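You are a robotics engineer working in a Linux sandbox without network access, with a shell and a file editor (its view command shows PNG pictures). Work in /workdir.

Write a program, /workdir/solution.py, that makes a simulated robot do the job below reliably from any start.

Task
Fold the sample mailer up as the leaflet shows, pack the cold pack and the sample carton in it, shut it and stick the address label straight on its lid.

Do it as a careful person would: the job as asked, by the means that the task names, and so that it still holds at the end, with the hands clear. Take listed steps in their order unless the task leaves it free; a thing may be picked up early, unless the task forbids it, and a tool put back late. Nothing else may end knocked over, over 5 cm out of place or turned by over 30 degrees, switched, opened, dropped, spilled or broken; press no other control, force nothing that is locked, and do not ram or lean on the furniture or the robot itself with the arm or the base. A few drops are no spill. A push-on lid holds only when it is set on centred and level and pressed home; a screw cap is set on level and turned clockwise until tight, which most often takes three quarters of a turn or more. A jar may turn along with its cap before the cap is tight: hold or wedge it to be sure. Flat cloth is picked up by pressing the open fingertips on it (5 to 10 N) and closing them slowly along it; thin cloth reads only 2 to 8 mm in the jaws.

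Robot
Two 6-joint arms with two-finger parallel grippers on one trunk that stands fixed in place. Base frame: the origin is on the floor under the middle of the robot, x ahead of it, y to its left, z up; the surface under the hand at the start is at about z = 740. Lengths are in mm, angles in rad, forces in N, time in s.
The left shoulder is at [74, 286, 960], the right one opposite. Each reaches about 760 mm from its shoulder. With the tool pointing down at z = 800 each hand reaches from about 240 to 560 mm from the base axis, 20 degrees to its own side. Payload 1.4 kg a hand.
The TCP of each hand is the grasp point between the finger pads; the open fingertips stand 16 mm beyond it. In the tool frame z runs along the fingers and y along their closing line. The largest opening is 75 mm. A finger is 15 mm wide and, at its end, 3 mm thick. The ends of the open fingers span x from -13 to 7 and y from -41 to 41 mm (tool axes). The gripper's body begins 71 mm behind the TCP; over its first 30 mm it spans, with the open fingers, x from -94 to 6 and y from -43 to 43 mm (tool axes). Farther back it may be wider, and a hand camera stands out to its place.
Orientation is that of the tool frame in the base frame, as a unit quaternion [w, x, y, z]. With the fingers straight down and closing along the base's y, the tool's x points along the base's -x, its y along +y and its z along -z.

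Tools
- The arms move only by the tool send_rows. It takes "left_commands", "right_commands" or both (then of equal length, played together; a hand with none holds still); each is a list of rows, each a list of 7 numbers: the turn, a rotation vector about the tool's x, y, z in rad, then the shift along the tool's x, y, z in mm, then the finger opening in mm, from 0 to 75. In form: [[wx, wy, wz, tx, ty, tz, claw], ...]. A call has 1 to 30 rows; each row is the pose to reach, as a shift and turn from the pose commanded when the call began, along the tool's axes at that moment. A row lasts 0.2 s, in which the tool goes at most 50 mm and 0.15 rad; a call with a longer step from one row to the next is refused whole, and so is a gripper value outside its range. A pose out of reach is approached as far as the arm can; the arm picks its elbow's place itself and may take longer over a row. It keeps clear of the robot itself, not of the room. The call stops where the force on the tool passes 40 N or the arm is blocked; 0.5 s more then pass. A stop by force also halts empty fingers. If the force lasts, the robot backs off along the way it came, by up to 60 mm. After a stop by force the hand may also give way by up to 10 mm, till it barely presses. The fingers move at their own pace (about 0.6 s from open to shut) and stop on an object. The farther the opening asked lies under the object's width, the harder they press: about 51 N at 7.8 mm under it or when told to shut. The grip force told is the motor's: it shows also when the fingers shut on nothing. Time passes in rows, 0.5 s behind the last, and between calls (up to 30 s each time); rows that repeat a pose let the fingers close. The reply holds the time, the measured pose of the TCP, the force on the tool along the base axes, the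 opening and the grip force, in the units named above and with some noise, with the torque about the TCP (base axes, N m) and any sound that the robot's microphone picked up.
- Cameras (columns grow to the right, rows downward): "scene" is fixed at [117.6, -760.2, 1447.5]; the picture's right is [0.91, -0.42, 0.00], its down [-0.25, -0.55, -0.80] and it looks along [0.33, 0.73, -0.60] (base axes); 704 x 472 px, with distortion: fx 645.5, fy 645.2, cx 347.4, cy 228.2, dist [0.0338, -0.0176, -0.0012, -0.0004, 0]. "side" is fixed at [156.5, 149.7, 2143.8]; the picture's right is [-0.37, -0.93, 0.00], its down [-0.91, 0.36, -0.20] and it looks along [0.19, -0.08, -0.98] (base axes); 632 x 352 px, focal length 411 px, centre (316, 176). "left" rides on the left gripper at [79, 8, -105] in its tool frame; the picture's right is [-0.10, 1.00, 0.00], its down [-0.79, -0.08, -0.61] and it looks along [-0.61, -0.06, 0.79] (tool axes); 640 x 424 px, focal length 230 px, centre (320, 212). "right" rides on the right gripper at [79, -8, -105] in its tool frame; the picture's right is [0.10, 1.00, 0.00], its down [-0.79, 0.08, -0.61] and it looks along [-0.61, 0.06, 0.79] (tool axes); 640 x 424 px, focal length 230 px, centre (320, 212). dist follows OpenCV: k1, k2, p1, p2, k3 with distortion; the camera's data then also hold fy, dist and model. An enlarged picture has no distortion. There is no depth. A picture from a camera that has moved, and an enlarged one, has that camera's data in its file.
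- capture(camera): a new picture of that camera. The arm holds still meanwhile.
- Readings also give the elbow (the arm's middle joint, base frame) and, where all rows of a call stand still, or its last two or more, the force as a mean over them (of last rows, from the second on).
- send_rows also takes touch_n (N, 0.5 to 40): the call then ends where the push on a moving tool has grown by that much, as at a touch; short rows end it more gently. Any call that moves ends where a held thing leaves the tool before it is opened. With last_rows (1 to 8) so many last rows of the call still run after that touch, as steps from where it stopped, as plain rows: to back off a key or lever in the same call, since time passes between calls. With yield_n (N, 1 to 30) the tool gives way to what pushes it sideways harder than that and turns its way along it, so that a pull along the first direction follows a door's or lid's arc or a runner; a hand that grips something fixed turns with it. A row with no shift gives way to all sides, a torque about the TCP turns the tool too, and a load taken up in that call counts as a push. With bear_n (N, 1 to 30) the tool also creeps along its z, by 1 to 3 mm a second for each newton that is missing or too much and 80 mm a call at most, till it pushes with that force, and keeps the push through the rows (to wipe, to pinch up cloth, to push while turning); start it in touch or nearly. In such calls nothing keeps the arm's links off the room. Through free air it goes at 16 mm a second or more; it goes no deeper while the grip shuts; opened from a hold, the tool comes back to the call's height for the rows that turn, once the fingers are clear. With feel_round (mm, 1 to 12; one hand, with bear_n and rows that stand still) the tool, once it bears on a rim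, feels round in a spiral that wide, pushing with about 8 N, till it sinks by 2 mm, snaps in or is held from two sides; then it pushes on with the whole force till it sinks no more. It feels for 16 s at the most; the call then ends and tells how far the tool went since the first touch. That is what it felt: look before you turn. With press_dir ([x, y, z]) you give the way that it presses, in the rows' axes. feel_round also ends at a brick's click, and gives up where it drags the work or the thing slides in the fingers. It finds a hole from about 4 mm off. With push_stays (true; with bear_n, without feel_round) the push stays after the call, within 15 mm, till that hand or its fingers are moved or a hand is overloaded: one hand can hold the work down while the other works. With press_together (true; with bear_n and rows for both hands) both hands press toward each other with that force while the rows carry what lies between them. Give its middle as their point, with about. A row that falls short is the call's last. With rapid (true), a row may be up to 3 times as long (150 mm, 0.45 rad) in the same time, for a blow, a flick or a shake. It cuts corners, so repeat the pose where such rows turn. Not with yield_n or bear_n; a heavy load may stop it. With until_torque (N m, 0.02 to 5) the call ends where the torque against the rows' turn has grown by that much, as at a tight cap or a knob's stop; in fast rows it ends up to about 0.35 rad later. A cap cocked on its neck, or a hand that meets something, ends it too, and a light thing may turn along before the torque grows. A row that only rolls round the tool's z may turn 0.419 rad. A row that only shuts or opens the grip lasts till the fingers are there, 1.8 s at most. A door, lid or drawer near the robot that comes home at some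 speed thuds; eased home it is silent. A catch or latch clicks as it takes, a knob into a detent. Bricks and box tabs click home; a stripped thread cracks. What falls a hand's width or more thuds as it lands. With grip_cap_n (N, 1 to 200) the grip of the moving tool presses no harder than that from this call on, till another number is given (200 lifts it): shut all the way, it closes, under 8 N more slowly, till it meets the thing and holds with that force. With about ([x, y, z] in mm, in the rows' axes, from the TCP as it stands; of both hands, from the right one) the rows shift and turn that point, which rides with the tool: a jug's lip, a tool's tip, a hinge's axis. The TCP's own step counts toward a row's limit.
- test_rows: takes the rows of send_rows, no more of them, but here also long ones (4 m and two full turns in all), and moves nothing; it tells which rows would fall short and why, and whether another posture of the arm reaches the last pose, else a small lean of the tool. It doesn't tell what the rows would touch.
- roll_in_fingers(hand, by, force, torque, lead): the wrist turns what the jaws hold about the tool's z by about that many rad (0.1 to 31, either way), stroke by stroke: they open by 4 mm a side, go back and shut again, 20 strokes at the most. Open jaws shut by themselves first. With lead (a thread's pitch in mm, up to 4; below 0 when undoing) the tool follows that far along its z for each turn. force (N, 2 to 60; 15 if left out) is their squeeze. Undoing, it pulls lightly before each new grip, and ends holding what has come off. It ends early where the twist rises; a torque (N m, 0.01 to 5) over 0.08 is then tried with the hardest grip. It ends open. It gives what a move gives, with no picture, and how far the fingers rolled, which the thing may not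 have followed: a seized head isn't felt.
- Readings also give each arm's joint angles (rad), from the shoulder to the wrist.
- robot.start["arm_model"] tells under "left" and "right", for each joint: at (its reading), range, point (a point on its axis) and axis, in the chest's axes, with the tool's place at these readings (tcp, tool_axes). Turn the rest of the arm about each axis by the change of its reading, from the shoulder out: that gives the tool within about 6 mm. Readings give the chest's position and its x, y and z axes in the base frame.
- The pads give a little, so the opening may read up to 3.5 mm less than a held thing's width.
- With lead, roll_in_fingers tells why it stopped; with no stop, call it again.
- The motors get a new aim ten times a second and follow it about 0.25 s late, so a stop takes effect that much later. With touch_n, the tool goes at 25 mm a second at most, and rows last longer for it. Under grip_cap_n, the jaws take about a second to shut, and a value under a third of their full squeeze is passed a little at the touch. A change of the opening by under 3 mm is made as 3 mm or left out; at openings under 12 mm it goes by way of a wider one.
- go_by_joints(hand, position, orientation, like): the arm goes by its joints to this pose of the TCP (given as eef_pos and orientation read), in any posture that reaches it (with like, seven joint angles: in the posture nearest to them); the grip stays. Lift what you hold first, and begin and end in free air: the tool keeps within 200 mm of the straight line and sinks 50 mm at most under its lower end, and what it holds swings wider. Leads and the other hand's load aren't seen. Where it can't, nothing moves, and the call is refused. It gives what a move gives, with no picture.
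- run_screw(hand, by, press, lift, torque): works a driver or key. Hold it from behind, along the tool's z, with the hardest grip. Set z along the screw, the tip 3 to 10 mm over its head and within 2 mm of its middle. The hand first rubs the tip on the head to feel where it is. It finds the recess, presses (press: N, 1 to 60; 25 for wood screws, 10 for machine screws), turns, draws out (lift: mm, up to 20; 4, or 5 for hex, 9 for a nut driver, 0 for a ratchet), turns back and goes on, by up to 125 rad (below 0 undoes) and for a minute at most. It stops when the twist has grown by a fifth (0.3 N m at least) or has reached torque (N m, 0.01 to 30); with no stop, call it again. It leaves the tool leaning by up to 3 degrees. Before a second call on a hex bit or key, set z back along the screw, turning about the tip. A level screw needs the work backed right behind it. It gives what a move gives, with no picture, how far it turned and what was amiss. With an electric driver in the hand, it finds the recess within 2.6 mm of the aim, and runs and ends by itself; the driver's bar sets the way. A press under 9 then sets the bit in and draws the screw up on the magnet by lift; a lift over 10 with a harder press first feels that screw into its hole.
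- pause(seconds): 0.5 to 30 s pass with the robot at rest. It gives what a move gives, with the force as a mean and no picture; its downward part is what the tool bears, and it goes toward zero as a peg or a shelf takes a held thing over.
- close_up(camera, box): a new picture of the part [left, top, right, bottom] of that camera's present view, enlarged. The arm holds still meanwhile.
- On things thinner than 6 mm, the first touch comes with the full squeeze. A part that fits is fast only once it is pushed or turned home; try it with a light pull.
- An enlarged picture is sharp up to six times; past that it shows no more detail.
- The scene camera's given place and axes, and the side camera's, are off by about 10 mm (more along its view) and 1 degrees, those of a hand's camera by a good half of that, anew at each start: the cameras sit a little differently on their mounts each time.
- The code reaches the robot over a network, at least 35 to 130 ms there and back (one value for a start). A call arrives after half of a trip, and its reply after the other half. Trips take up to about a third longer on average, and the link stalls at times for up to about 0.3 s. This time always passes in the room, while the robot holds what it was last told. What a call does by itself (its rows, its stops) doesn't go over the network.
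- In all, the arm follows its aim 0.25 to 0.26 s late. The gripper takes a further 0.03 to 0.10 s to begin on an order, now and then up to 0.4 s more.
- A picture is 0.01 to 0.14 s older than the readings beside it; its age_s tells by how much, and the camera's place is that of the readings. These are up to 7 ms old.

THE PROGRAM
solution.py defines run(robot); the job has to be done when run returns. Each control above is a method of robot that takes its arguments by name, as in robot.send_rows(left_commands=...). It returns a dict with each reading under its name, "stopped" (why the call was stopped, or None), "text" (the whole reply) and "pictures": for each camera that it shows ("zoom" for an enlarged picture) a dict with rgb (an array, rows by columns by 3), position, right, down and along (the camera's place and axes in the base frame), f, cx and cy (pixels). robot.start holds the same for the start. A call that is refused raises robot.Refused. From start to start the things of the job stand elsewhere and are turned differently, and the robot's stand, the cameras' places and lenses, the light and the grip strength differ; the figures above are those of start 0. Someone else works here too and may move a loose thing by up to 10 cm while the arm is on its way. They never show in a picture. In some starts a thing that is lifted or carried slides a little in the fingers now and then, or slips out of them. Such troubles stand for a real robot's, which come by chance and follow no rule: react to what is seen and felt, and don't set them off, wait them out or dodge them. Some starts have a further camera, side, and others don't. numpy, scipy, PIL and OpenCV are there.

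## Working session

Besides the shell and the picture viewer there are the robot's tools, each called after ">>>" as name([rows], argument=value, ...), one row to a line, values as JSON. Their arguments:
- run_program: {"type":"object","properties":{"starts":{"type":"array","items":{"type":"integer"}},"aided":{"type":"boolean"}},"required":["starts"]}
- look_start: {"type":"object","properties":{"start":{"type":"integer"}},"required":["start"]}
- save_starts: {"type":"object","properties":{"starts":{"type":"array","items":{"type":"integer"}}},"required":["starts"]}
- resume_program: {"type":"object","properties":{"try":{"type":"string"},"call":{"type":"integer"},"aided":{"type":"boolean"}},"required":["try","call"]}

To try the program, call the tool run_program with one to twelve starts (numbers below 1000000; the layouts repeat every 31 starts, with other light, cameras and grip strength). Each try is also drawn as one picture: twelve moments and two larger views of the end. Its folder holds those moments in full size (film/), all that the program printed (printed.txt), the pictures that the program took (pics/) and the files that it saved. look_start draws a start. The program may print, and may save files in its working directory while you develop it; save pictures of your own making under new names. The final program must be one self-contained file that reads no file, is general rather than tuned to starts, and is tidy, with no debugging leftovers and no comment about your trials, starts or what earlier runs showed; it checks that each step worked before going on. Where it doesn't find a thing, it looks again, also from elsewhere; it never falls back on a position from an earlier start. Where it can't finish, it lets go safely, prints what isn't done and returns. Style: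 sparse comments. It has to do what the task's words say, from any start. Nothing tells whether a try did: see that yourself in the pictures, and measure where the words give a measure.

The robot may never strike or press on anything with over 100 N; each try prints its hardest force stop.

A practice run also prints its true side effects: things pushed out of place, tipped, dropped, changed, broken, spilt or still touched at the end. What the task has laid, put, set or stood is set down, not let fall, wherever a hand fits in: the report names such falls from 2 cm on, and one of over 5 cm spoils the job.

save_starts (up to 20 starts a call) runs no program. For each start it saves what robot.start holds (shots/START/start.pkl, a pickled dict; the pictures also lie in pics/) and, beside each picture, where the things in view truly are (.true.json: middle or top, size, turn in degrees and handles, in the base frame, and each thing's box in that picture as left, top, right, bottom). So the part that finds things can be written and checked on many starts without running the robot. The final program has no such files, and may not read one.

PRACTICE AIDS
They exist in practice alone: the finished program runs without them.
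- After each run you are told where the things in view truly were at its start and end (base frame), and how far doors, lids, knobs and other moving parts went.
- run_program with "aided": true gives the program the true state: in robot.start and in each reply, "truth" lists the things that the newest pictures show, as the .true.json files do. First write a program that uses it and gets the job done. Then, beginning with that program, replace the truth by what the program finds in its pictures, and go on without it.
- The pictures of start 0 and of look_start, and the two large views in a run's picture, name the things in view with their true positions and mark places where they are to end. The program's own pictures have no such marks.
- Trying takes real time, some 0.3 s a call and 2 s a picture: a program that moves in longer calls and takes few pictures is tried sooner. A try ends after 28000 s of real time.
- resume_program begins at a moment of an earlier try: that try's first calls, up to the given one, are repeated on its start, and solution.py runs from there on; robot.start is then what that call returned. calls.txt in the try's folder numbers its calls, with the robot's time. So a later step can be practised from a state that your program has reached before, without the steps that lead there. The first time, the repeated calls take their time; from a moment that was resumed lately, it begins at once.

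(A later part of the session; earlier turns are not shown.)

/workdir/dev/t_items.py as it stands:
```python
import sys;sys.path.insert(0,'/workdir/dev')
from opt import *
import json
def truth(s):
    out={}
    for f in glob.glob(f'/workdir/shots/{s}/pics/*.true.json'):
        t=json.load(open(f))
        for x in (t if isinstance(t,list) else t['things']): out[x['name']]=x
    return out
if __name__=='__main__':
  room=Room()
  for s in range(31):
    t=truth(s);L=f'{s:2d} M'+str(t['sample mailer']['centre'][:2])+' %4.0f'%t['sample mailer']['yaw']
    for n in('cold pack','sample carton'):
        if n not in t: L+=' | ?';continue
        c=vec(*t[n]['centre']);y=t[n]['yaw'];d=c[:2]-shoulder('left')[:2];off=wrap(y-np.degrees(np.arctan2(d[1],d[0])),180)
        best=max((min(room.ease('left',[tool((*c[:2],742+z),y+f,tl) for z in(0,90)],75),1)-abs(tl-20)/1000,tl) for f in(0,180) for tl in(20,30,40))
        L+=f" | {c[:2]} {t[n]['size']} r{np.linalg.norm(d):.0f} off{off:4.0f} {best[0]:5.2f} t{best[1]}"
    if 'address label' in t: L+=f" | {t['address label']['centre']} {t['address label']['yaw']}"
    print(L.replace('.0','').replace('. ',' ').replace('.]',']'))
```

```bash
cd /workdir; cat dev/common.py; for f in e9 e21 e30 e33 e35 e36 e40; do echo "#### $f"; cat dev/$f.py; done
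```

```text
def about(point,R): return shift(*point)@pose(R)@shift(*-vec(*point))
def hinged(y,k): return about((0,y,0),rx(k))
def hold(b,hand,H,force):
    g=b.goal(hand)
    if g[2,3]<30: b.do(**{hand:b.ease(hand)+[to(raised(g,25),12)]})
    b.do(free=True,**{hand:[to(raised(H,45),0,claw=0)]});b.do(**{hand:b.press(H,force)})
def lift_ear(b,hand,wall,end=36):
    ear='left %s ear'%wall;y=84*(1 if wall=='back' else -1)
    P=lambda k,out=0,up=0:raised(tool(spot(ear,{ear:k},-140.4-out,y,0),0,8,90),up)
    F=lambda k:6*frame(ear,{ear:k})[:3,0];D=-2.5*UP
    b.do(free=True,**{hand:[to(P(0,16,90),0,claw=0),to(P(0,16,15),20),to(P(0,16,-1),5),to(force=D)]})
    b.do(brace=other(hand),**{hand:[to(P(0,2,-1),4,D+(2.5,0,0)),to(force=D+(4.5,0,0)),to(force=F(0)+D/2,hold=1),to(force=F(0))]+[to(P(k,2),3,F(k)) for k in np.linspace(9,end,4)]})
    wh(b,hand,'walk '+ang(b.rig,*NAMES))
    b.do(brace=other(hand),**{hand:[to(P(end,8),8),to(P(end,22),10),to(P(end/2,28),20)]});print('  rest',ang(b.rig,*NAMES))
def lever_back(b):
    ear='left back ear';G=lambda k:frame(ear,{ear:32,'back':k})@tool((-99,92,CARD/2),-5,90,90)
    Rk=lambda k:frame('back',{'back':k})[:3,:3]
    hold(b,'right',tool((-50,-28,CARD),18,52,-60),20)
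    W=lambda k:(G(k),Rk(k),(0,0,0.8*b.moment('back',k)/34))
    b.sweep('left',[[W(15),W(30)],[W(44)]],step=3)
    b.bent('back',44);k=b.angles['back']
    b.do(brace='right',left=[to(G(k),4),to(claw=24,hold=2),to(backed(G(k),50),10)]);relocate(b,'lever')
def sweep_back(b,end=158,first=True):
    rig=b.rig;A=lambda k:{'back':k};Rk=lambda k:frame('back',A(k))[:3,:3]
    def W(k,t=None):
        py=np.interp(k,(55,114),(122,118));e=np.interp(k,(114,158),(25,37))
        t=np.interp(k,(45,80,124,140,158),(0,.3,.35,.3,.15)) if t is None else t
        f=(b.moment('back',k)+35*np.cos(np.radians(k))+56*max(0,k-135))/(py-59)
        return (against('back' if py<122 else 'lid',A(k),-55,py,5,90-e,90),Rk(k),(0,-t*f,f))
    back=lambda *ks:[to(T,10,R@F) for T,R,F in[W(k,.2) for k in ks]]
    if first:
        S=lambda px,z:tool((px,122,z),5,63,90)
        b.do(free=True,left=[to(S(-175,30),20,claw=0),to(S(-150,4),10),to(S(-115,4),8)])
        b.do(left=[to(S(-85,4),6,(1,0,.3)),to(S(-60,7),5,(1.5,0,1))]);wh(b,'left',ang(rig,*NAMES))
        e=b.sweep('left',[[W(35)],[W(45),W(55)],[W(68),W(80)],[W(92),W(104)],[W(114),W(124)],[W(129)]]);wh(b,'right')
        b.bent('back',129)
        b.do(brace='right',left=back(115,100,85,72)+[to(W(55)[0],8)]);relocate(b,'first')
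        checkpoint('first',rig.robot,(rig,b))
    hold(b,'right',tool((-146,-20,CARD),0,42,90),26)
    e=b.sweep('left',[[W(70),W(85)],[W(100),W(112)],[W(124),W(134)],[W(143),W(150)],[W(end-4)],[W(end)],[W(end)]],(0,0,0));wh(b,'right');clear(b,{'back':end,'front':35});pk(b,'flat')
    b.bent('back',end)
    b.do(brace='right',left=back(146,134,120,106,92)+[to(W(65)[0],10),to(shift(-120,0,0)@W(65)[0],20),to(shift(-140,0,80)@W(65)[0],30,hold=2)])
    b.do(right=b.ease('right')+[to(raised(b.goal('right'),80),20)])
def take_front(b,hand):
    k=b.angles['front'];P=tool((-52,-59,26),0,36,0);Q=lambda k:hinged(-59,90-k)@P
    A=pose(Q(68)[:3,:3],spot('front',{'front':k},-52,-59-29,CARD));A=A@shift(0,18*np.sign(-A[1,1]),0)
    b.do(free=True,**{hand:[to(backed(A,80),0,claw=38),to(backed(A,40),15),to(A,8)]})
    b.do(**{hand:[to(Q(68),4,(0,0,-4),claw=0,hold=4),to(Q(91),4,(0,0,-6),hold=2)]});relocate(b,'up')
def centre(b,hand,goal):
    rig=b.rig;T=for_hand(hand,inv(b.M)@goal@inv(b.M)@pose(rig.arms[hand].goal[:3,:3],rig.tip(hand)[:3,3]))
    b.do(**{hand:[to(force=(0,0,-1)),to(T,6,(0,0,-1)),to(force=(0,0,-12),hold=1)]});b.M=goal;relocate(b,'centred');wh(b,hand)
def fold_ear(b,hand,wall,end=168):
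    ear='left %s ear'%wall;s=1 if wall=='back' else -1
    walls={w:b.angles[w] for w in('front','back')}
    def W(k):
        A={**walls,ear:k};att=(np.interp(k,(0,90,165),(0,30,45)),55,75) if s>0 else (np.interp(k,(0,90,165),(-10,15,6)),45,85)
        y=np.interp(k,(90,140),(72,66)) if s>0 else -76
        return against(ear,A,-127,y,*att),frame(ear,A)[:3,:3],(0.2*b.moment('ear',k)/42,0,b.moment('ear',k)/42)
    T=W(-22+min(0,b.angles.get(ear,0)))[0]
    b.do(free=True,**{hand:[to(raised(backed(T,60),30),0,claw=0),to(backed(T,40),20),to(T,10)]})
    b.sweep(hand,[[W(0),W(20),W(40)],[W(60),W(80),W(100)],[W(120),W(140)],[W(155),W(end)]],step=8);pk(b,wall+'ear',(-60,0,40),110);clear(b,{**walls,ear:end},skip=(ear,))
    b.do(brace=other(hand),**{hand:[to(W(k)[0],12,W(k)[1]@W(k)[2]*f) for k,f in((145,.4),(120,.2),(95,0),(70,0))]+[to(raised(backed(W(70)[0],50),30),20)]})
def tip_side(b,hand,end=45):
    """the holder presses the far side wall against the table"""
    G=b.goal(hand);R=lambda k:about((88.2,0,0),ry(k))@G
    b.do(**{hand:[to(force=(0,0,-4))]+[to(R(k),12,(0,0,-3)) for k in(end/2,end)]+[to(force=(0,0,-3),hold=1),to(R(end/2),12,(0,0,-3)),to(G,12,(0,0,-3)),to(force=(0,0,-12),hold=1)]})
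def roll_in(b,hand,y=-12,lean=16):
    def W(t1,t2,tilt,gap,s=25,pull=0.0):
        A={'left outer':t1,'left top':t2/2,'left inner':t2/2};F=frame('left inner',A)
        T=against('left inner',A,-158.1-s,y,0,tilt,90,lean) if t1+t2<190 else tool(spot('left inner',A,-158.1-s,y,0),0,tilt,90,lean)
        d=T[:3,1]*np.sign(T[0,1]);f=max(b.moment('top',t2/2)/(s+3),b.moment('outer',t1)/(s+3+63*max(0,np.cos(np.radians(t2))))*(t2<30))
        return shift(*(-gap/2*d))@T,F[:3,:3],(-pull*f,0,f)
    k=b.angles['left outer'];T=tool((-205,y,8),0,45,90,lean)
    b.do(free=True,**{hand:[to(shift(-50,0,50)@T,0,claw=0),to(shift(-25,0,0)@T,12),to(T,8)]})
    b.sweep(hand,[[W(35,6,45,0,40),W(50,14,45,0,30)],[W(65,24,44,0),W(80,40,40,0)]],step=8)
    T,R,F=W(80,40,40,44);b.do(**{hand:[to(between(b.goal(hand),T,(i+1)/4),8,R@F,claw=11*(i+1)) for i in range(4)]})
    b.sweep(hand,[[W(88,62,34,44,pull=.2),W(90,90,26,44,pull=.3)],[W(90,110,20,44,28,pull=.2),W(90,128,14,44,32)]],step=7)
    checkpoint('down',b.rig.robot,(b.rig,b))
    E=tool((-84.8,y,26),0,0,90,lean)
    b.do(options={'grip_cap_n':10},**{hand:[to(between(b.goal(hand),E,.5),3,(0,0,-3),claw=26),to(E,3,(0,0,-4),claw=0,hold=8)]});wh(b,hand,ang(b.rig,*NAMES))
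    b.do(**{hand:[to(force=(0,0,-10),hold=4)]});wh(b,hand,ang(b.rig,*NAMES))
    b.do(options={'grip_cap_n':25},**{hand:[to(force=(0,0,-14),hold=6)]});wh(b,hand,ang(b.rig,*NAMES))
    b.do(options={'grip_cap_n':200},**{hand:[to(force=(0,0,-6)),to(),to(claw=30,hold=2),to(backed(E,70),15)]});pk(b,'done',(-80,0,50),110)
def right_back(b,hand):
    W=lambda k:against('back',{'back':k},-62,112,0,58,90)
    k=b.angles['back']
    b.do(free=True,**{hand:[to(shift(-120,-100,80)@W(k-15),0,claw=0),to(shift(-110,0,10)@W(k-15),25),to(W(k-15),10)]})
    b.do(brace=other(hand),**{hand:[to(W(80),5,(0,-1,0)),to(W(94),5,(0,-4,0),hold=2)]});wh(b,hand,ang(b.rig,'BW'))
    b.do(brace=other(hand),**{hand:[to(W(86),3),to(W(66),6),to(shift(-110,0,10)@W(66),15),to(shift(-150,-80,80)@W(66),25)]})
def pinch_ears(b,hand):
    P=lambda z,y=11:tool((-85,y,z),0,0,90,35);o=other(hand)
    b.do(**{o:[to(hinged(-59,3)@b.goal(o),3,(0,0,-10))]})
    b.do(free=True,**{hand:[to(backed(P(18),110),0,claw=34),to(backed(P(18),50),15),to(P(14),6)]})
    b.do(**{hand:[to(P(5),3),to(force=(0,0,-4),hold=1)]});floor=b.tip(hand)[2,3]
    k=float(ang(b.rig,'BW')[3:]);rise=max(0,87.5-k)
    b.do(**{hand:[to(P(floor),3),to(P(floor+rise,11+.25*rise),3,hold=1)]});b.rig.settle(hand,within=.7);wh(b,hand,'floor %.1f BW %.0f'%(floor,k))
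    b.do(options={'grip_cap_n':5},**{hand:[to(claw=0,hold=12)]});wh(b,hand,ang(b.rig,'FW','BW'))
    b.do(**{hand:[to(P(floor),2,(0,0,-7),hold=1),to(force=(0,0,-11),hold=1)]});wh(b,hand,ang(b.rig,'FW','BW'))
    b.do(options={'grip_cap_n':200},**{hand:[to(force=(0,0,-11),hold=5)]});wh(b,hand,ang(b.rig,'FW','BW'))
def let_go(b,hand,claw=30,far=75):
    b.do(**{hand:b.ease(hand)+[to(claw=claw,hold=3),to(backed(b.goal(hand),far),12)]})
def roll_side(b,hand,y=-12,lean=19):
    o=other(hand);N=[hand[0].upper()+k for k in 'OTI']
    def W(t1,t2,tilt,gap,s=25,pull=0.0):
        A={'left outer':t1,'left top':t2/2,'left inner':t2/2};F=frame('left inner',A)
        T=against('left inner',A,-158.1-s,y,0,tilt,90,lean) if t1+t2<190 else tool(spot('left inner',A,-158.1-s,y,0),0,tilt,90,lean)
        d=T[:3,1]*np.sign(T[0,1]);f=max(b.moment('top',t2/2)/(s+3),b.moment('outer',t1)/(s+3+63*max(0,np.cos(np.radians(t2))))*(t2<30))
        return shift(*(-gap/2*d))@T,F[:3,:3],(-pull*f,0,f)
    G=b.goal(o);T=tool((-195,y,6),0,50,90,lean);NAMES[:]=N
    b.do(**{o:[to(force=(0,0,-4)),to(about((-88,0,0),ry(-8))@G,5,hold=1)]});pk(b,'lifted')
    b.do(free=True,**{hand:[to(shift(-80,0,50)@T,0,claw=0),to(shift(-50,0,0)@T,12),to(T,8)]})
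    b.do(**{o:[to(G,5),to(force=(0,0,-12),hold=1)]});relocate(b,'set')
    b.sweep(hand,[[W(20,3,48,0,40),W(35,6,45,0,40),W(50,14,45,0,30)],[W(65,24,44,0),W(80,40,40,0)]],step=8)
    T,R,F=W(80,40,40,44);b.do(**{hand:[to(between(b.goal(hand),T,(i+1)/4),8,R@F,claw=11*(i+1)) for i in range(4)]})
    b.sweep(hand,[[W(88,62,34,44,pull=.2),W(90,90,26,44,pull=.3)],[W(90,110,20,44,28,pull=.2),W(90,128,14,44,32)]],step=7)
    P=lambda gap,z,tilt=0:tool((-89.8+gap/2,y,z),0,tilt,90,lean)
    b.do(**{hand:[to(P(44,28,6),4,(0,0,-3)),to(P(44,18),4,(0,0,-2),hold=1)]});side(b,hand,'deep')
    for i in range(3):
        if b.do(**{hand:[to(P(c,18),3,claw=c) for c in (36,28,20) if c<b.rig.arms[hand].gap]+[to(P(9.4,18),3,claw=0,hold=4)]}): break
    return seat(b,hand,y,lean)
def seat(b,hand,y=-12,lean=19):
    P=lambda z:tool((-85.1,y,z),0,0,90,lean)
    for i in range(4):
        side(b,hand,'shut')
        b.do(options={'grip_cap_n':7},**{hand:[to(claw=0,hold=7)]});heard=b.rig.reply.get('heard','')
        b.do(**{hand:[to(P(12),2,(0,0,-12),hold=1),to(P(6),2,(0,0,-14),hold=2)]});heard+=b.rig.reply.get('heard','');side(b,hand,'dragged')
        if 'click' in heard or globals().get('DRY'): break
        b.do(options={'grip_cap_n':200},**{hand:[to(force=(0,0,-3)),to(claw=17,hold=3),to(P(22),4,hold=1)]});side(b,hand,'open')
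        b.do(**{hand:[to(claw=0,hold=5)]})
    b.do(options={'grip_cap_n':200},**{hand:[to(force=(0,0,-10),claw=0,hold=4)]})
def press_top(b,hand):
    T=tool((-82.5,-2,67),0,0,0,12)
    b.do(free=True,**{hand:[to(raised(T,20),15,claw=0),to(raised(T,8),8),to(T,3)]})
    b.do(**{hand:[to(force=(0,0,-8)),to(force=(0,0,-18)),to(force=(0,0,-25),hold=3)]});side(b,hand,'press')
    b.do(**{hand:b.ease(hand)+[to(raised(T,30),10),to(tool((-200,-30,150),0,10,60,10),30)]});side(b,hand,'off')
def hold_lid(b,hand):
    T=frame('lid',b.angles)@inv(frame('lid',{'back':90}))@tool((-62,59,122),0,70)
    b.travel(hand,b.place(hand,backed(T,95)),40)
    b.do(free=True,**{hand:[to(T,12,hold=1)]});b.do(options={'grip_cap_n':200},**{hand:[to(claw=0,hold=4)]})
def fold_flap(b,hand,panel):
    A=lambda k:{'back':90,panel:k};s=42
    x,y,tilt=(-48,236.8+s,64) if panel=='tuck' else (-76.7-s,174,70)
    def W(k):
        gap=np.interp(k,(80,115,140,172),(75,52,38,8));P=spot(panel,A(k),x,y,0);R=frame(panel,A(k))[:3,:3]
        T=tool(P,np.interp(k,(40,140),(20,0)),tilt);T=shift(*((gap/2+np.interp(k,(0,60,120),(7,3,0)))*T[:3,1]))@T
        f=b.moment(panel,k)/s*np.interp(k,(115,140),(1,0))
        return to(T,9,R@(0,0,f),claw=gap)
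    T=W(-28)[0]
    b.travel(hand,b.place(hand,backed(T,50)),75);b.do(free=True,**{hand:[to(T,15)]})
    for ks in((0,20,40),(60,80,100),(115,128,140)):
        b.do(brace=other(hand),**{hand:[W(k) for k in ks]});wh(b,hand,ang(b.rig,*NAMES))
    b.do(options={'grip_cap_n':200},**{hand:[W(156),to(W(172)[0],5,claw=0,hold=4)]});wh(b,hand,ang(b.rig,*NAMES))
    def release():
        b.do(**{hand:[to(W(156)[0],6,claw=22,hold=2),to(W(140)[0],6,claw=38,hold=1)]});wh(b,hand,ang(b.rig,*NAMES))
        b.do(**{hand:[to(W(k)[0],6,claw=W(k)[3]) for k in(128,115,102)]});wh(b,hand,ang(b.rig,*NAMES))
        b.do(**{hand:[to(W(k)[0],6,claw=W(k)[3]) for k in(90,70)]});wh(b,hand,ang(b.rig,*NAMES))
        b.do(**{hand:[to(backed(W(70)[0],55),20)]});wh(b,hand,ang(b.rig,*NAMES))
    return release
def shut_lid(b,hand):
    A=lambda k,t=0:{'back':90,'lid':k,'tuck':t};N=lambda k:frame('lid',A(k))[:3,2]
    def W(k,r,gap,f,lean=0):
        T=tool(spot('lid',A(k),-22,122.2+r,0),0,14,0,lean)
        return to(T@shift(0,-gap/2,0),7,f*N(k),claw=gap)
    def V(k,t,f,more=0):
        d=spot('lid',A(k),-22,197,0)-spot('tuck',A(k,t),-22,271,0)
        return W(k,75,np.linalg.norm(d)+more,f,np.degrees(np.arctan2(d[2],d[1])))
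    def st(tag=''): wh(b,hand,tag+ang(b.rig,'LID','TK'))
    H=tool((-86,-25,66),0,45,90);o=other(hand);b.travel(o,b.place(o,raised(H,40)),0);b.do(free=True,**{o:[to(raised(H,8),10)]});b.rig.settle(o);b.do(**{o:[to(H,4),to(force=(0,0,-6)),to(force=(0,0,-12),hold=1)]});wh(b,o)
    T=W(-8,100,75,0)[0]
    b.travel(hand,b.place(hand,backed(T,50)),75);b.do(free=True,**{hand:[to(T,12)]})
    b.do(brace=o,**{hand:[W(0,100,75,1)]+[W(k,100,75,2.5) for k in range(10,71,10)]});st()
    b.do(brace=o,**{hand:[W(55,100,75,1),W(35,100,75,0)]});st('rest')
    T=V(42,80,0,16)
    b.do(free=True,**{hand:[to(backed(T[0],25),12,claw=T[3]),T]});b.rig.settle(hand);st('over')
    b.do(brace=o,**{hand:[V(48,80,.6,10)]});st('on')
    b.do(brace=o,options={'grip_cap_n':10},**{hand:[V(48,95,.3),V(48,110,.3),V(48,122,.3),V(48,122,.3,-5)[:4]+(3,)]});st('pinch')
    def touch():
        _,y,z=tf(b.tip(hand),(0,b.rig.arms[hand].gap/2,0));return np.degrees(np.arctan2(59-y,z-65.5)),np.hypot(59-y,z-65.5)
    k,r=touch();print(k,r);G=b.tip(hand)
    b.do(brace=o,**{hand:[to(about((0,59,64.5),rx(a-k))@G,6,4*(a-40)/r*N(a)) for a in np.linspace(k,70,4)]});st('in');pk(b,'lid',(0,0,90),110)
    k,r=touch();print(k,r);lean=np.degrees(np.arcsin(b.tip(hand)[2,1]));gap=b.rig.arms[hand].gap
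    b.do(brace=o,options={'grip_cap_n':200},**{hand:[W(k,r,gap+8,2.2,lean-8),W(k+1,r,52,2.6,12),W(k+3,r,70,3,4)]});st('open')
    b.do(brace=o,**{hand:[W(83,r,75,5,2),W(90,r,75,6,0),to(force=(0,0,-10),hold=2)]});st('down')
    b.do(**{hand:b.ease(hand)+[to(raised(b.goal(hand),30),15)]});st('let');pk(b,'let',(0,0,60),110)
    b.do(**{o:b.ease(o)+[to(raised(backed(H,60),40),15)]})
    T=tool((-22,-42,66),0,14)
    b.do(**{hand:[to(raised(T,40),15,claw=0)]+b.press(T,12)});st()
    b.do(**{hand:[to(force=(0,0,-22),hold=2)]});st()
    b.do(**{hand:b.ease(hand)+[to(raised(T,60),15)]});relocate(b);pk(b,'shut',(0,0,60),110)
#### e9
def run(robot):
    robot,(rig,sv)=restore(robot);M=sv.blank()
    room=Room();room.edge=vec(0,228);room.blocks['feeder']=Block(flat(534,-265,-54),(58,70),78);goal=flat(385,20,-90)
    last=None
    for k in range(6):
        if np.linalg.norm((M-goal)[:2,3])<10 and abs(wrap(yaw_of(M)+90))<3.5: break
        for st in plan_strokes(room,M,goal):
            h,P=stroke_poses(room,M,*st)
            if h: break
        if last and last!=h: rig.follow(free=True,**{last:[to(park(last),0)]})
        last=h;rig.follow(free=True,**{h:[to(P[0],0,claw=0),to(raised(P[1],14),20),to(P[1],5)]})
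        legs=[to(force=(0,0,-3.5))]+[to(B,9,1.6*unit((B-A)[:3,3])-(0,0,3.5)) for A,B in zip(P[1:],P[2:])]
        E=M@flat(*st[2][-1,:2],np.degrees(st[2][-1,2]),0);back=shift(*(8*E[:3,:2]@st[1]))@P[-1]
        rig.follow(**{h:legs+[to(hold=0,force=legs[-1][2]),to(back,8),to(raised(back,60),20),to(overlook(room,h,tf(E,(0,30,0))),0,claw=60,hold=2)]})
        v=rig.look(h);M=levelled(v.pose@find_blank(v,E)[0]) if not globals().get('DRY') else E
        print(h,st[0],'want',E[:2,3],yaw_of(E),'got',M[:2,3],yaw_of(M));tell(robot)
    sv.moved(M)
    for h in(last,'right' if last=='left' else 'left'):
        sv.tour(h,2);rig.follow(free=True,**{h:[to(park(h),0,claw=0)]})
    print(sv.solve(),sv.places);N=sv.blank()
    rig.follow(free=True,left=[to(N@tool((-200,60,130),30,10,60),0)],right=[to(N@for_hand('right',tool((-60,-35,110),25,45,-90)),0)])
    checkpoint('placed',robot,(rig,sv))
    x=X(rig,sv.blank());H=tool((-45,-35,CARD),25,45,-90)
    x.do(right=[to(raised(H,15),20),to(H,4),to(H,force=(0,0,-14),hold=1)]);x.w('right','hold')
    def walk(panel,px,py,heading,roll,end,push=7,h='left'):
        a=lambda k:{panel:k};d=rz(heading)[:,0]
        P=lambda k,out=0,up=0:tool(spot(panel,a(k),px-out*d[0],py-out*d[1],0)+vec(0,0,up),heading,5,roll)
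        F=lambda k:push*frame(panel,a(k))[:3,:3]@d
        x.do(free=True,**{h:[to(P(0,14,90),0,claw=0),to(P(0,14,15),20),to(P(0,14,-1.5),5)]})
        x.do(**{h:[to(P(0,2,-1.5),4),to(P(0,2,-1.5),force=F(0)+vec(0,0,-1),hold=1)]+[to(P(k,2),3,F(k)) for k in range(10,end+1,10)]});x.w(h,'walk')
        x.do(**{h:[to(),to(P(end,20),10),to(P(end/2,25),20)]})
    walk('left back ear',-140.4,88,0,90,50);x.peek('ear')
    checkpoint('ear',robot,(rig,sv))
    S=lambda th,px,z,e:tool(spot('back',{'back':th},px,98,z),0,90-e,90)
    x.do(free=True,left=[to(S(0,-170,40,34),0),to(S(0,-160,0,34),8)])
    x.do(left=[to(S(0,-92,0,34),8),to(S(10,-90,0,33),3),to(S(20,-86,-2,30),3)]);x.w('left');x.peek('shovel',(-80,80,20),100)
    x.do(left=[to(S(25,-68,-4,28),5)]+[to(S(k,-68,-3,25),6) for k in range(35,121,10)]);x.w('left');x.w('right');x.peek('bw115')
    x.do(right=[to(),to(raised(backed(H,20),10),10),to(tool((-170,-30,50),50,35,-70),25),to(tool((-220,-20,120),70,20,-40),30)])
    x.do(left=[to(S(k,-68,-3,e),6) for k,e in((125,26),(135,28),(145,30),(155,33),(165,36),(175,38))]+[to(force=(0,0,-3),hold=2)]);x.w('left');x.peek('bw175')
    x.do(left=[to(S(k,-68,-3,e),10) for k,e in((160,35),(140,30),(120,26),(100,25),(80,25),(60,25))]+[to(S(60,-170,-3,25),20),to(raised(S(60,-200,-3,25),80),30,hold=3)]);x.peek('free')
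    checkpoint('bw',robot,(rig,sv))
#### e21
def hinged(y,k): return shift(0,y,0)@pose(rx(k))@shift(0,-y,0)
def hold(b,hand,H,force):
    g=b.goal(hand)
    if g[2,3]<30: b.do(**{hand:b.ease(hand)+[to(raised(g,25),12)]})
    b.do(free=True,**{hand:[to(raised(H,45),0,claw=0)]});b.do(**{hand:b.press(H,force)})
def lift_ear(b,hand,wall,end=36):
    ear='left %s ear'%wall;y=84*(1 if wall=='back' else -1)
    P=lambda k,out=0,up=0:raised(tool(spot(ear,{ear:k},-140.4-out,y,0),0,8,90),up)
    F=lambda k:6*frame(ear,{ear:k})[:3,0];D=-2.5*UP
    b.do(free=True,**{hand:[to(P(0,16,90),0,claw=0),to(P(0,16,15),20),to(P(0,16,-1),5),to(force=D)]})
    b.do(brace=other(hand),**{hand:[to(P(0,2,-1),4,D+(2.5,0,0)),to(force=D+(4.5,0,0)),to(force=F(0)+D/2,hold=1),to(force=F(0))]+[to(P(k,2),3,F(k)) for k in np.linspace(9,end,4)]})
    wh(b,hand,'walk '+ang(b.rig,*NAMES))
    b.do(brace=other(hand),**{hand:[to(P(end,8),8),to(P(end,22),10),to(P(end/2,28),20)]});print('  rest',ang(b.rig,*NAMES))
def run(robot):
    robot,(rig,sv)=restore(robot)
    b=Bench(rig,sv.blank());anchor(b);NAMES[:]=['FW','BW','LBE']
    hold(b,'right',tool((-40,80,CARD),15,38,0),18)
    lift_ear(b,'left','back');relocate(b)
    ear='left back ear';G=frame(ear,{ear:32})@tool((-99,92,CARD/2),-5,90,90)
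    n=G[:3,1]*np.sign(G[2,1]);wide=shift(*(12*n))@G
    b.do(free=True,left=[to(shift(-62,0,25)@wide,0,claw=34),to(shift(-58,0,0)@wide,10),to(wide,8)])
    b.do(left=[to(G,4,claw=0,hold=3)]);wh(b,'left','shut '+ang(rig,*NAMES))
    hold(b,'right',tool((-20,-88,CARD),30,32,-30),12);wh(b,'right')
    checkpoint('pinch',robot,(rig,b))
    W=lambda k:(hinged(-59,k)@G,rx(k),(0,0,(b.moment('front',k)+40*np.cos(np.radians(k)))/151))
    b.sweep('left',[[W(10),W(20),W(30)],[W(40),W(50),W(60)],[W(70),W(78)]],step=12);pk(b,'lift',(0,0,80),220);wh(b,'right')
    b.bent('front',78)
    b.do(left=[to(hinged(-59,k)@G,15) for k in(68,58,48,38)])
    b.do(right=b.ease('right')+[to(hinged(-59,-15)@backed(b.goal('right'),20),8),to(raised(backed(b.goal('right'),60),30),20)]);pk(b,'off',(0,0,80),220)
    b.do(left=[to(hinged(-59,k)@G,12) for k in(28,18,8,0)]);wh(b,'left');relocate(b,'down')
    checkpoint('fw',robot,(rig,b))
#### e30
def run(robot):
    robot,(rig,b)=restore(robot);b.angles['back']=83
    take_front(b,'left');centre(b,'left',flat(385,90,-90));b.angles['front']=90
    NAMES[:]=['BW','RBE']
    fold_ear(b,'right','back',160);relocate(b,'be');NAMES[:]=['BW','RFE']
    fold_ear(b,'right','front',160);relocate(b,'fe')
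    b.angles['back']=min(b.angles['back'],74);right_back(b,'right');relocate(b,'righted');print(ang(rig,'BW'))
    checkpoint('ears',robot,(rig,b));NAMES[:]=['FW','BW','RFE','RBE']
    P=lambda z,y=8:tool((-85,y,z),0,0,90,26)
    b.do(free=True,right=[to(backed(P(20),110),0,claw=44),to(backed(P(20),50),15),to(P(20),6,hold=1)]);wh(b,'right',ang(rig,*NAMES));pk(b,'over',(60,0,50),110)
    b.do(options={'grip_cap_n':12},right=[to(claw=0,hold=8)]);wh(b,'right',ang(rig,*NAMES))
    for z,f in((15,6),(10,12),(7,16)):
        b.do(right=[to(P(z),3,(0,0,-f),hold=2)]);wh(b,'right',ang(rig,*NAMES))
    b.do(options={'grip_cap_n':200},right=[to(force=(0,0,-10),hold=5)]);wh(b,'right',ang(rig,*NAMES))
    b.do(left=[to(),to(claw=30,hold=3),to(backed(b.goal('left'),70),12)]);wh(b,'right',ang(rig,*NAMES));pk(b,'held',(60,0,50),110);relocate(b,'held')
    checkpoint('both',robot,(rig,b))
#### e33
def run(robot):
    robot,(rig,b)=restore(robot)
    roll_side(b,'left');checkpoint('left',robot,(rig,b))
    let_go(b,'right',24,110);relocate(b,'swapped');checkpoint('swap',robot,(rig,b))
    roll_side(b,'right');let_go(b,'right');b.do(right=[to(tool((-200,-30,150),0,10,60,10),30)]);let_go(b,'left');relocate(b,'free')
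    press_top(b,'left');press_top(b,'right');relocate(b,'pressed');pk(b,'box');checkpoint('box',robot,(rig,b))
#### e35
def item_truth(b,name):
    t=truth_now(b.rig,[name]).get(name) or b.rig.robot.truth[name];return b.off@flat(*t['centre'][:2],t['yaw']),t
def pack(b,name,x):
    rig=b.rig;room=Room()
    I,t=item_truth(b,name) if not globals().get('DRY') else ({'cold pack':flat(543,429,109),'sample carton':flat(361,412,177)}[name],None)
    G=max((I@flat(0,0,f,0)@tool((3,0,3),0,29) for f in(0,180)),key=lambda T:room.ease('left',[T,raised(T,90)],75))
    b.travel('left',raised(G,50),75);rig.follow(free=True,left=[to(raised(G,25),15),to(G,8,hold=1)]);rig.settle('left')
    if rig.reply['stopped']: raise Trouble('stop')
    rig.follow(left=[to(claw=0,hold=7)],options={'grip_cap_n':8});wh(b,'left','gripped %.1f'%rig.reply['left_gripper_force']);w=rig.arms['left'].gap
    P=lambda z,y=2:tool((x,y+3,z),90,29)
    rig.follow(free=True,left=[to(raised(G,20),8),to(raised(G,50),15)]);load=tf(inv(G)@I,[(x,y,z) for x in(-50,0,50) for y in(-27,27) for z in(0,19)]);b.travel('left',b.M@P(90,-2),load=load);wh(b,'left','over');tipcam(rig,'left','held',130) if not globals().get('DRY') else 0
    b.do(free=True,left=[to(P(65,0),10),to(P(30),10)]);rig.settle('left');wh(b,'left','in')
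    b.do(left=[to(P(6),4),to(force=(0,0,-3)),to(P(6,7),3,(0,0,-2),hold=1),to()]);wh(b,'left','down')
    b.do(left=[to(claw=w+6,hold=3)]);wh(b,'left','open')
    b.do(left=[to(P(40,4),8),to(P(100,-10),20)]);wh(b,'left','out')
    if not globals().get('DRY'):
        relocate(b,name);I,t=item_truth(b,name);D=inv(b.M)@I;print(name,D[:2,3],yaw_of(D),t['centre'][2],t['tilt'])
def run(robot):
    robot,(rig,b)=restore(robot)
    b.angles.update({'front':90,'back':90,**{h+' '+k:90 for h in HANDS for k in('front ear','back ear','outer','top','inner')}})
    pack(b,'cold pack',30);pack(b,'sample carton',-33)
    b.do(left=[to(tool((0,-10,130),90,25),20,claw=75)]);keep(rig.look('left'),'packed')
    b.travel('left',b.M@tool((-200,-30,150),0,10,60,10));checkpoint('packed',robot,(rig,b))
#### e36
def run(robot):
    robot,(rig,b)=restore(robot);NAMES[:]=['LID','TK','LW','RW']
    hold_lid(b,'right');wh(b,'right');relocate(b,'held')
    r=fold_flap(b,'left','tuck');r();b.angles['tuck']=87;relocate(b,'tuck')
    r=fold_flap(b,'left','left wing');b.angles['left wing']=170
    let_go(b,'right',40,95);relocate(b,'swap')
    r2=fold_flap(b,'right','left wing');r2();r();b.angles['left wing']=b.angles['right wing']=87;relocate(b,'done')
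    checkpoint('flaps',robot,(rig,b))
    shut_lid(b,'left');checkpoint('shut',robot,(rig,b))
#### e40
def lab(b,tag):
    if globals().get('DRY'): return
    t=truth_now(b.rig,['address label']).get('address label');print(tag,t and {k:t[k] for k in t if k not in('name','box','size','centre')},t and tf(inv(b.M)@b.off,t['centre']),'gap',b.rig.arms['right'].gap,'tip',tf(inv(b.M),b.rig.tip('right')[:3,3]),b.rig.reply.get('heard'))
def run(robot):
    robot,(rig,b,G)=restore(robot)
    H=shift(0,-13,0)@tool((0,0,0),118,90,-90)
    P=lambda el,z=0,gap=0:b.M@shift(15,0,65.5+z)@about((0,22,0),rx(-el))@shift(0,0,gap/2)@H
    def see(t): lab(b,t)
    b.travel('right',P(31,30));rig.follow(free=True,right=[to(P(31,10),8,hold=1)]);rig.settle('right')
    rig.follow(right=[to(P(31,0),2),to(force=(0,0,-1),hold=1)])
    D=shift(-5,0,-11)@P(31,0,12)
    rig.follow(right=[to(P(31,0,12),3,claw=12,hold=3),to(D,2,(0,0,-1),hold=2)]);see('down')
    T=tool((13,13,68),-25,35,90)
    b.travel('left',b.M@raised(T,40),0);b.do(free=True,left=[to(raised(T,8),8)]);rig.settle('left')
    b.do(left=[to(T,2),to(force=(0,0,-3),hold=2)]);see('pin3');wh(b,'left')
    b.do(left=[to(force=(0,0,-7),hold=2)]);see('pin7');wh(b,'left')
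    for x in (5,10,20,30):
        rig.follow(right=[to(shift(-x,0,0)@D,2,(0,0,0),hold=2)]);see('back%d'%x)
    rig.follow(right=[to(shift(-34,0,40)@D,6,hold=2)]);see('up');wh(b,'left')
    b.do(left=[to(),to(raised(T,50),8)]);see('off')
    checkpoint('stuck',robot,(rig,b))
    T=tool((0,0,65),0,0,90)
    b.do(left=[to(raised(T,10),8),to(T,3),to(force=(0,0,-2),hold=1),to(shift(0,-15,0)@T,3,(0,-2,-2),hold=2)]);see('drag');wh(b,'left')
    b.do(left=[to(),to(raised(T,50),8)]);see('off');relocate(b)
```

```bash
cd /workdir; for f in e22 e29 e31 e32 e34 e38 e39; do echo "#### $f"; cat dev/$f.py; done; sed -n '/^class Bench/,$p' src_old/g_*.py | head -90; cat dev/t_things.py; cat shots/16/pics/*scene.true.json | head -c 2500
```

```text
#### e22
def run(robot):
    robot,(rig,b)=restore(robot);NAMES[:]=['FW','BW','LBE','LID']
    ear='left back ear';G=lambda k:frame(ear,{ear:32,'back':k})@tool((-99,92,CARD/2),-5,90,90)
    Rk=lambda k:frame('back',{'back':k})[:3,:3]
    H=tool((-55,-28,CARD),18,52,-60)
    hold(b,'right',H,20)
    W=lambda k:(G(k),Rk(k),(0,0,0.8*b.moment('back',k)/34))
    b.sweep('left',[[W(15),W(30)],[W(44)]],step=3);clear(b,{ear:30,'back':44,'front':35})
    b.bent('back',44);k=b.angles['back']
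    b.do(brace='right',left=[to(G(k),4),to(claw=24,hold=2),to(backed(G(k),50),10)]);relocate(b,'lever')
    checkpoint('lever',robot,(rig,b))
    A=lambda k:{'back':k}
    def W(k,px,py,e,t=0,f=None):
        f=(b.moment('back',k)+35*np.cos(np.radians(k)))/(py-59) if f is None else f
        return (against('back' if py<122 else 'lid',A(k),px,py,5,90-e,90),Rk(k),(0,-t*f,f))
    S=lambda px,z:tool((px,122,z),5,63,90)
    b.do(free=True,left=[to(S(-175,30),20,claw=0),to(S(-150,4),10),to(S(-115,4),8)])
    b.do(left=[to(S(-85,4),6,(1,0,.3)),to(S(-60,7),5,(1.5,0,1))]);wh(b,'left',ang(rig,*NAMES))
    e=b.sweep('left',[[W(35,-55,122,26)],[W(45,-55,122,25),W(55,-55,122,25,.1)],[W(68,-55,120,25,.2),W(80,-55,120,25,.3)],[W(92,-55,118,25,.3),W(104,-55,116,25,.3)],[W(114,-55,114,25,.4),W(124,-55,114,27,.4)],[W(129,-55,114,28,.5)]]);pk(b,'132');wh(b,'right');clear(b,{'back':136,'front':35})
    b.do(right=[to(force=(0,0,-8)),to(),to(raised(H,8),8),to(tool((-130,-35,14),18,52,-60),25),to(tool((-200,-40,50),40,40,-60),25),to(tool((-220,-20,120),70,20,-40),30)]);pk(b,'gone')
    e=b.sweep('left',[[W(k,-55,114,el,t)] for k,el,t in((136,30,.55),(141,32,.5),(141,32,.5))],e,braced=False)
    for i in range(3): robot.pause(seconds=5);print(ang(rig,*NAMES))
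    b.bent('back',141)
    b.do(left=[to(T,10,R@F) for T,R,F in[W(k,-55,114,el,t) for k,el,t in((125,28,.35),(108,25,.3),(90,25,0))]]+[to(W(65,-55,114,25)[0],10),to(shift(-120,0,0)@W(65,-55,114,25)[0],20),to(shift(-140,0,80)@W(65,-55,114,25)[0],30,hold=2)]);relocate(b,'free')
    robot.pause(seconds=15);relocate(b,'later')
    checkpoint('bw',robot,(rig,b))
    P=tool((-45,-59,30),0,33,0);Q=lambda k:hinged(-59,90-k)@P
    b.do(free=True,right=[to(backed(Q(64),70),0,claw=50),to(backed(Q(64),30)@shift(0,0,0),15),to(shift(0,-10,4)@Q(64),8)]);pk(b,'around',(40,-70,30),90);wh(b,'right')
    b.do(right=[to(Q(64),4,(0,0,-2),claw=0,hold=4)]);pk(b,'pinched',(40,-70,30),90);wh(b,'right')
    b.do(right=[to(Q(90),4,(0,0,-6),hold=2)]);relocate(b,'up');wh(b,'right');pk(b,'up')
    checkpoint('held',robot,(rig,b))
#### e29
def run(robot):
    robot,(rig,b)=restore(robot);hand='left';y=-10;lean=18
    P=lambda gap,z,tilt=0:tool((-89.8+gap/2,y,z),0,tilt,90,lean)
    def st(tag):
        t=truth_now(rig,['left wall top','left inner wall','back wall']);wh(b,hand,tag+' O %s T %s I %s BW %s'%tuple(t.get(k,{}).get('now') for k in('left outer wall','left wall top','left inner wall','back wall'))+' grip %s'%rig.reply['left_gripper_force'])
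    b.do(**{hand:[to(P(44,28,6),4,(0,0,-3)),to(P(44,16),4,(0,0,-2),hold=1)]});st('deep')
    b.do(**{hand:[to(P(c,16),3,claw=c) for c in (36,28,20)]+[to(P(9.4,16),3,claw=0,hold=4)]});st('shut')
    b.do(**{hand:[to(P(9.4,16),3,claw=0,hold=4)]});st('shut')
    for i in range(3):
        b.do(**{hand:[to(claw=13,hold=6)]});st('eased')
        b.do(**{hand:[to(claw=0,hold=6)]});st('shut')
    b.do(**{hand:[to(claw=13,hold=4),to(claw=18,hold=4)]});st('open')
    b.do(**{hand:[to(claw=30,hold=2),to(backed(P(9.4,11),85),15)]});st('off')
    checkpoint('rolled',robot,(rig,b))
    T=tool((-85,-10,67),0,0,90,18)
    b.do(free=True,**{hand:[to(raised(T,25),0,claw=0),to(raised(T,8),8),to(T,3)]})
    for f in (8,16,26):
        b.do(**{hand:[to(force=(0,0,-f),hold=3)]});st('press%d'%f)
    b.do(**{hand:b.ease(hand)+[to(raised(T,40),10)]});st('off')
#### e31
def run(robot):
    robot,(rig,b)=restore(robot);NAMES[:]=['FW','BW']
    G=b.goal('left');L=lambda k:hinged(-59,k*-1+90)@G
    def st(tag):
        t=b.tip('right')[:3,3];print(tag,ang(rig,*NAMES),'tip',t,'Fz %.0f grip %.0f gap %.1f'%(rig.reply['right_wrist_force'][2],rig.reply['right_gripper_force'],rig.arms['right'].gap))
    first=True
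    for fw,y,z,lean,cap in ((90,13,20,35,5),(82,12,21,35,8),(82,12,21,35,200),(76,14,23,42,8)):
        P=lambda z,y=y:tool((-85,y,z),0,0,90,lean)
        print('--',fw,y,z,lean,cap)
        b.do(left=[to(L(fw),3,(0,0,-8))])
        if first: b.do(free=True,right=[to(backed(P(z),110),0,claw=30),to(backed(P(z),50),15),to(P(z),6,hold=1)])
        else: b.do(right=[to(P(z),4,hold=1)])
        first=False;st('over')
        b.do(options={'grip_cap_n':cap},right=[to(claw=0,hold=12)]);st('shut')
        b.do(right=[to(P(z-6),2,(0,0,-8),hold=1)],left=[to(L((fw+92)/2),2,(0,0,-8))]);st('half')
        b.do(right=[to(P(z-12),2,(0,0,-16),hold=2)],left=[to(L(93),2,(0,0,-8))]);st('down')
        b.do(options={'grip_cap_n':200},right=[to(force=(0,0,-4)),to(claw=24,hold=3),to(force=(0,0,0))])
#### e32
def run(robot):
    robot,(rig,b)=restore(robot);NAMES[:]=['FW','BW']
    G=b.goal('left');L=lambda k:hinged(-59,k*-1+90)@G
    def st(tag): print(tag,rig.reply['t'],ang(rig,*NAMES),'gap',rig.arms['left'].gap)
    for dwell in (0,30,90):
        while dwell>0: rig.take(robot.pause(seconds=30));dwell-=30
        st('held')
        b.do(left=[to(force=(0,0,-2)),to(claw=75,hold=5)]);st('open')
        rig.take(robot.pause(seconds=10));st('later')
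        b.do(left=[to(claw=0,hold=6),to(force=(0,0,-10))])
#### e34
def run(robot):
    robot,(rig,b)=restore(robot);hand='left';side(b,hand,'start')
    P=lambda gap,z,tilt=0:tool((-89.8+gap/2,-12,z),0,tilt,90,19)
    b.do(free=True,**{hand:[to(backed(P(9.4,22),70),15,claw=30),to(P(9.4,22),8,hold=1)]})
    b.do(**{hand:[to(claw=0,hold=5)]});side(b,hand,'shut')
    b.do(options={'grip_cap_n':5},**{hand:[to(claw=0,hold=8)]});side(b,hand,'eased')
    for z,f in ((18,8),(14,14),(10,18)):
        b.do(**{hand:[to(P(9.4,z),2,(0,0,-f),hold=2)]});side(b,hand,'down%d'%f)
    b.do(options={'grip_cap_n':200},**{hand:[to(force=(0,0,-4)),to(claw=26,hold=2),to(backed(P(9.4,15),80),15)]});side(b,hand,'off')
    checkpoint('left',robot,(rig,b))
#### e38
def run(robot):
    robot,(rig,b)=restore(robot)
    b.room=Room();b.room.blocks['feeder']=Block(flat(534,-265,-54),(58,70),78)
    L=b.off@flat(485,-301,-54,816)
    b.travel('left',park('left'))
    peek(rig,L[:3,3],'label',70);peek(rig,L[:3,3],'label',90,'side')
    for T in(tool((0,-40,70),90,25),tool((0,-80,-5),90,70)):
        b.travel('right',L@T,60);rig.settle('right');keep(rig.look('right'),'hand');print(robot.last.get('label feeder'),robot.last.get('address label'))
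#### e39
def lab(b,tag):
    if globals().get('DRY'): return
    t=b.rig.robot.last.get('address label');print(tag,t and {k:t[k] for k in t if k not in('name','box')},'gap',b.rig.arms['right'].gap,b.rig.reply['right_gripper_force'])
def run(robot):
    robot,(rig,b)=restore(robot)
    b.room=Room();b.room.blocks['feeder']=Block(flat(534,-265,-54),(60,59),76)
    L=b.off@flat(485,-301,-54,816)
    b.travel('left',park('left'))
    G=shift(0,-8,0)@pose(rx(-42))@tool((0,0,0),118,90,-90);P=L@G
    b.travel('right',backed(P,50),40);rig.follow(free=True,right=[to(P,8,hold=1)]);rig.settle('right',within=.6)
    peek(rig,L[:3,3],'open',50);tipcam(rig,'right','open',60);lab(b,'open')
    rig.follow(right=[to(claw=20,hold=1),to(claw=0,hold=4)]);peek(rig,L[:3,3],'shut',50);tipcam(rig,'right','shut',60);lab(b,'shut')
    rig.follow(right=[to(L@shift(0,-3,8)@G,3),to(L@shift(0,-10,25)@G,5),to(L@shift(0,-20,50)@G,8,hold=2)]);peek(rig,L[:3,3]+(0,0,30),'up',70);tipcam(rig,'right','up',60);lab(b,'up');print(inv(L)@rig.tip('right'))
    checkpoint('label',robot,(rig,b,G))
class Bench:
    """Moves given in the mailer's frame for the left hand; the right hand makes their mirror image."""

    def __init__(self, rig, M):
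        self.rig, self.M, self.angles = rig, M, {}

    def moment(self, panel, angle):
        return STIFF[panel.split()[-1]] * max(0, min(angle - self.angles.get(panel, 0), 0.443 * angle + 5))

    def bent(self, panel, angle):
        """Notes the set that a crease keeps after being bent this far."""
        self.angles[panel] = max(self.angles.get(panel, 0), 0.557 * (angle - 9))

    def axes(self, hand):
        return self.M[:3, :3] * (SIDE[hand], 1, 1)

    def do(self, free=False, brace=None, options=None, **paths):
        return self.rig.follow(free, brace, options=options or {}, **{hand: [
            (None if T is None else self.M @ for_hand(hand, T), step, self.axes(hand) @ force, claw, hold)
            for T, step, force, claw, hold in legs] for hand, legs in paths.items()})

    def tip(self, hand):
        return for_hand(hand, inv(self.M) @ self.rig.tip(hand))

    def place(self, hand, T):
        return self.M @ for_hand(hand, T)

    def solids(self, hand):
        """All that this hand has to keep clear of."""
        arm = self.rig.arms[other(hand)]
        blocks = [block.solid() for block in getattr(self, "room", Room()).blocks.values()]
        return [BEAM, TABLETOP] + blocks + mailer_solids(self.M, self.angles) + arm_solids(arm.hand, arm.q, arm.gap)

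    def travel(self, hand, T, claw=None, load=None):
        """Takes the hand through free air to a pose given in the base frame."""
        arm = self.rig.arms[hand]
        gap = max(arm.gap, arm.claw if claw is None else claw)
        way = plan_way(hand, arm.goal, T, self.solids(hand), gap, load)
        return self.rig.follow(free=True, **{hand: [to(P, 0, claw=claw) for P in way]})

    def goal(self, hand):
        return for_hand(hand, inv(self.M) @ self.rig.arms[hand].goal)

    def press(self, T, force=20):
        """Legs that set the shut fingers down at T and bear on it."""
        return [to(raised(T, 12), 20, claw=0), to(T, 4), to(force=-force / 2 * UP), to(force=-force * UP, hold=1)]

    def ease(self, hand):
        """Legs that take the push off."""
        return [to(force=self.axes(hand).T @ self.rig.arms[hand].force * 0.4), to()]

    def sweep(self, hand, stages, extra=(0, 0, 0), step=5, braced=True):
        """Follows stages of (pose, panel axes, push in those axes), adding what the push falls short."""
        for stage in stages:
            self.do(brace=other(hand) if braced else None, **{hand: [to(T, step, R @ np.add(push, extra)) for T, R, push in stage]})
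            _, R, push = stage[-1]
            short = R.T @ self.axes(hand).T @ self.rig.arms[hand].shortfall()
            trace(self, hand, R, np.add(push, extra))
            extra = np.clip(extra + 0.8 * short, (-2, -2, -0.6 * push[2]), (2, 2, 2 + 0.6 * push[2]))
        return extra
import sys;sys.path.insert(0,'/workdir/dev')
from t_items import *
import pickle,time
for s in range(31):
    st=pickle.load(open(f'/workdir/shots/{s}/start.pkl','rb'));t=truth(s);rig=Rig(type('R',(),{'start':st}));t0=time.time()
    V=[View(p,k,rig) for k,p in st['pictures'].items()];o=f'{s:2d}'
    for n in THINGS:
        o+=' |'
        for v in V:
            for T in [T for T in [sighting(v,n)] if T is not None]:
                d=np.linalg.norm(T[:2,3]-t[n]['centre'][:2]);o+=f" {v.name[:2]}{d:.0f}/{wrap(yaw_of(T)-t[n]['yaw'],180):.0f}"
    print(o)
{"time_s": 0.0, "things": [{"name": "sample mailer", "centre": [441.0, 112.0, 741.0], "size": [176.0, 118.0, 3.0], "yaw": -89.0, "tilt": 0, "foot_top_z": [740.0, 743.0], "box": [266, 227, 368, 298]}, {"name": "cold pack", "centre": [543.0, 429.0, 749.0], "size": [100.0, 54.0, 18.0], "yaw": 109.0, "tilt": 0, "foot_top_z": [740.0, 758.0], "box": [395, 353, 459, 400]}, {"name": "sample mailer inside", "top": [445.0, 112.0, 743.0], "size": [132.0, 91.0], "yaw": -89.0}, {"name": "sample carton", "centre": [361.0, 412.0, 749.0], "size": [96.0, 52.0, 19.0], "yaw": 177.0, "tilt": 0, "foot_top_z": [740.0, 759.0], "box": [442, 277, 492, 327]}, {"name": "address label", "centre": [485.0, -301.0, 816.0], "size": [90.0, 44.0, 0.0], "yaw": -54.0, "tilt": 0, "foot_top_z": [815.0, 816.0], "box": [138, 163, 184, 175]}, {"name": "sample mailer right front ear", "centre": [355.0, -1.0, 741.0], "handles": [[359.0, -22.0, 741.0]], "moves": "turns", "axis":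 [-1.0, -0.02, 0.0], "pivot": [352.0, 25.0, 741.0], "now": -0.0, "shut_open": [90.0, 0.0], "box": [285, 207, 319, 227]}, {"name": "sample mailer left front ear", "centre": [349.0, 221.0, 741.0], "handles": [[353.0, 242.0, 741.0]], "moves": "turns", "axis": [1.0, 0.02, 0.0], "pivot": [348.0, 195.0, 741.0], "now": -0.0, "shut_open": [90.0, 0.0], "box": [368, 243, 401, 269]}, {"name": "sample mailer left inner wall", "centre": [437.0, 301.0, 741.0], "handles": [[436.0, 324.0, 741.0]], "moves": "turns", "axis": [1.0, 0.02, 0.0], "pivot": [437.0, 270.0, 741.0], "now": 0.0, "shut_open": [90.0, 0.0], "box": [366, 276, 423, 328]}, {"name": "sample mailer left wall top", "centre": [437.0, 267.0, 741.0], "moves": "turns", "axis": [1.0, 0.02, 0.0], "pivot": [437.0, 263.0, 741.0], "now": 0.0, "shut_open": [90.0, 0.0], "box": [363, 274, 397, 313]}, {"name": "sample mailer left outer wall", "centre": [438.0, 232.0, 741.0], "moves": "turns", "axis": [1.0, 0.02, 0.0], "pivot": [439.0, 200.0, 741.0], "now": -0.0, "shut_open": [90.0, 0.0], "box": [335, 260, 395, 313]}, {"name": "sample mailer front wall", "centre": [351.0, 110.0, 741.0], "moves": "turns", "axis": [-0.02, 1.0, 0.0], "pivot": [382.0, 110.0, 741.0], "now": 0.0, "shut_open": [90.0, 0.0], "box": [303, 212, 384, 260]}, {"name": "sample mailer right wall top", "centre": [445.0, -43.0, 741.0], "moves": "turns", "axis": [-1.0, -0.02, 0.0], "pivot": [445.0, -39.0, 741.0], "now": 0.0, "shut_open": [90.0, 0.0], "box": [242, 215, 279, 246]}, {"name": "sample mailer right outer wall", "cent
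```

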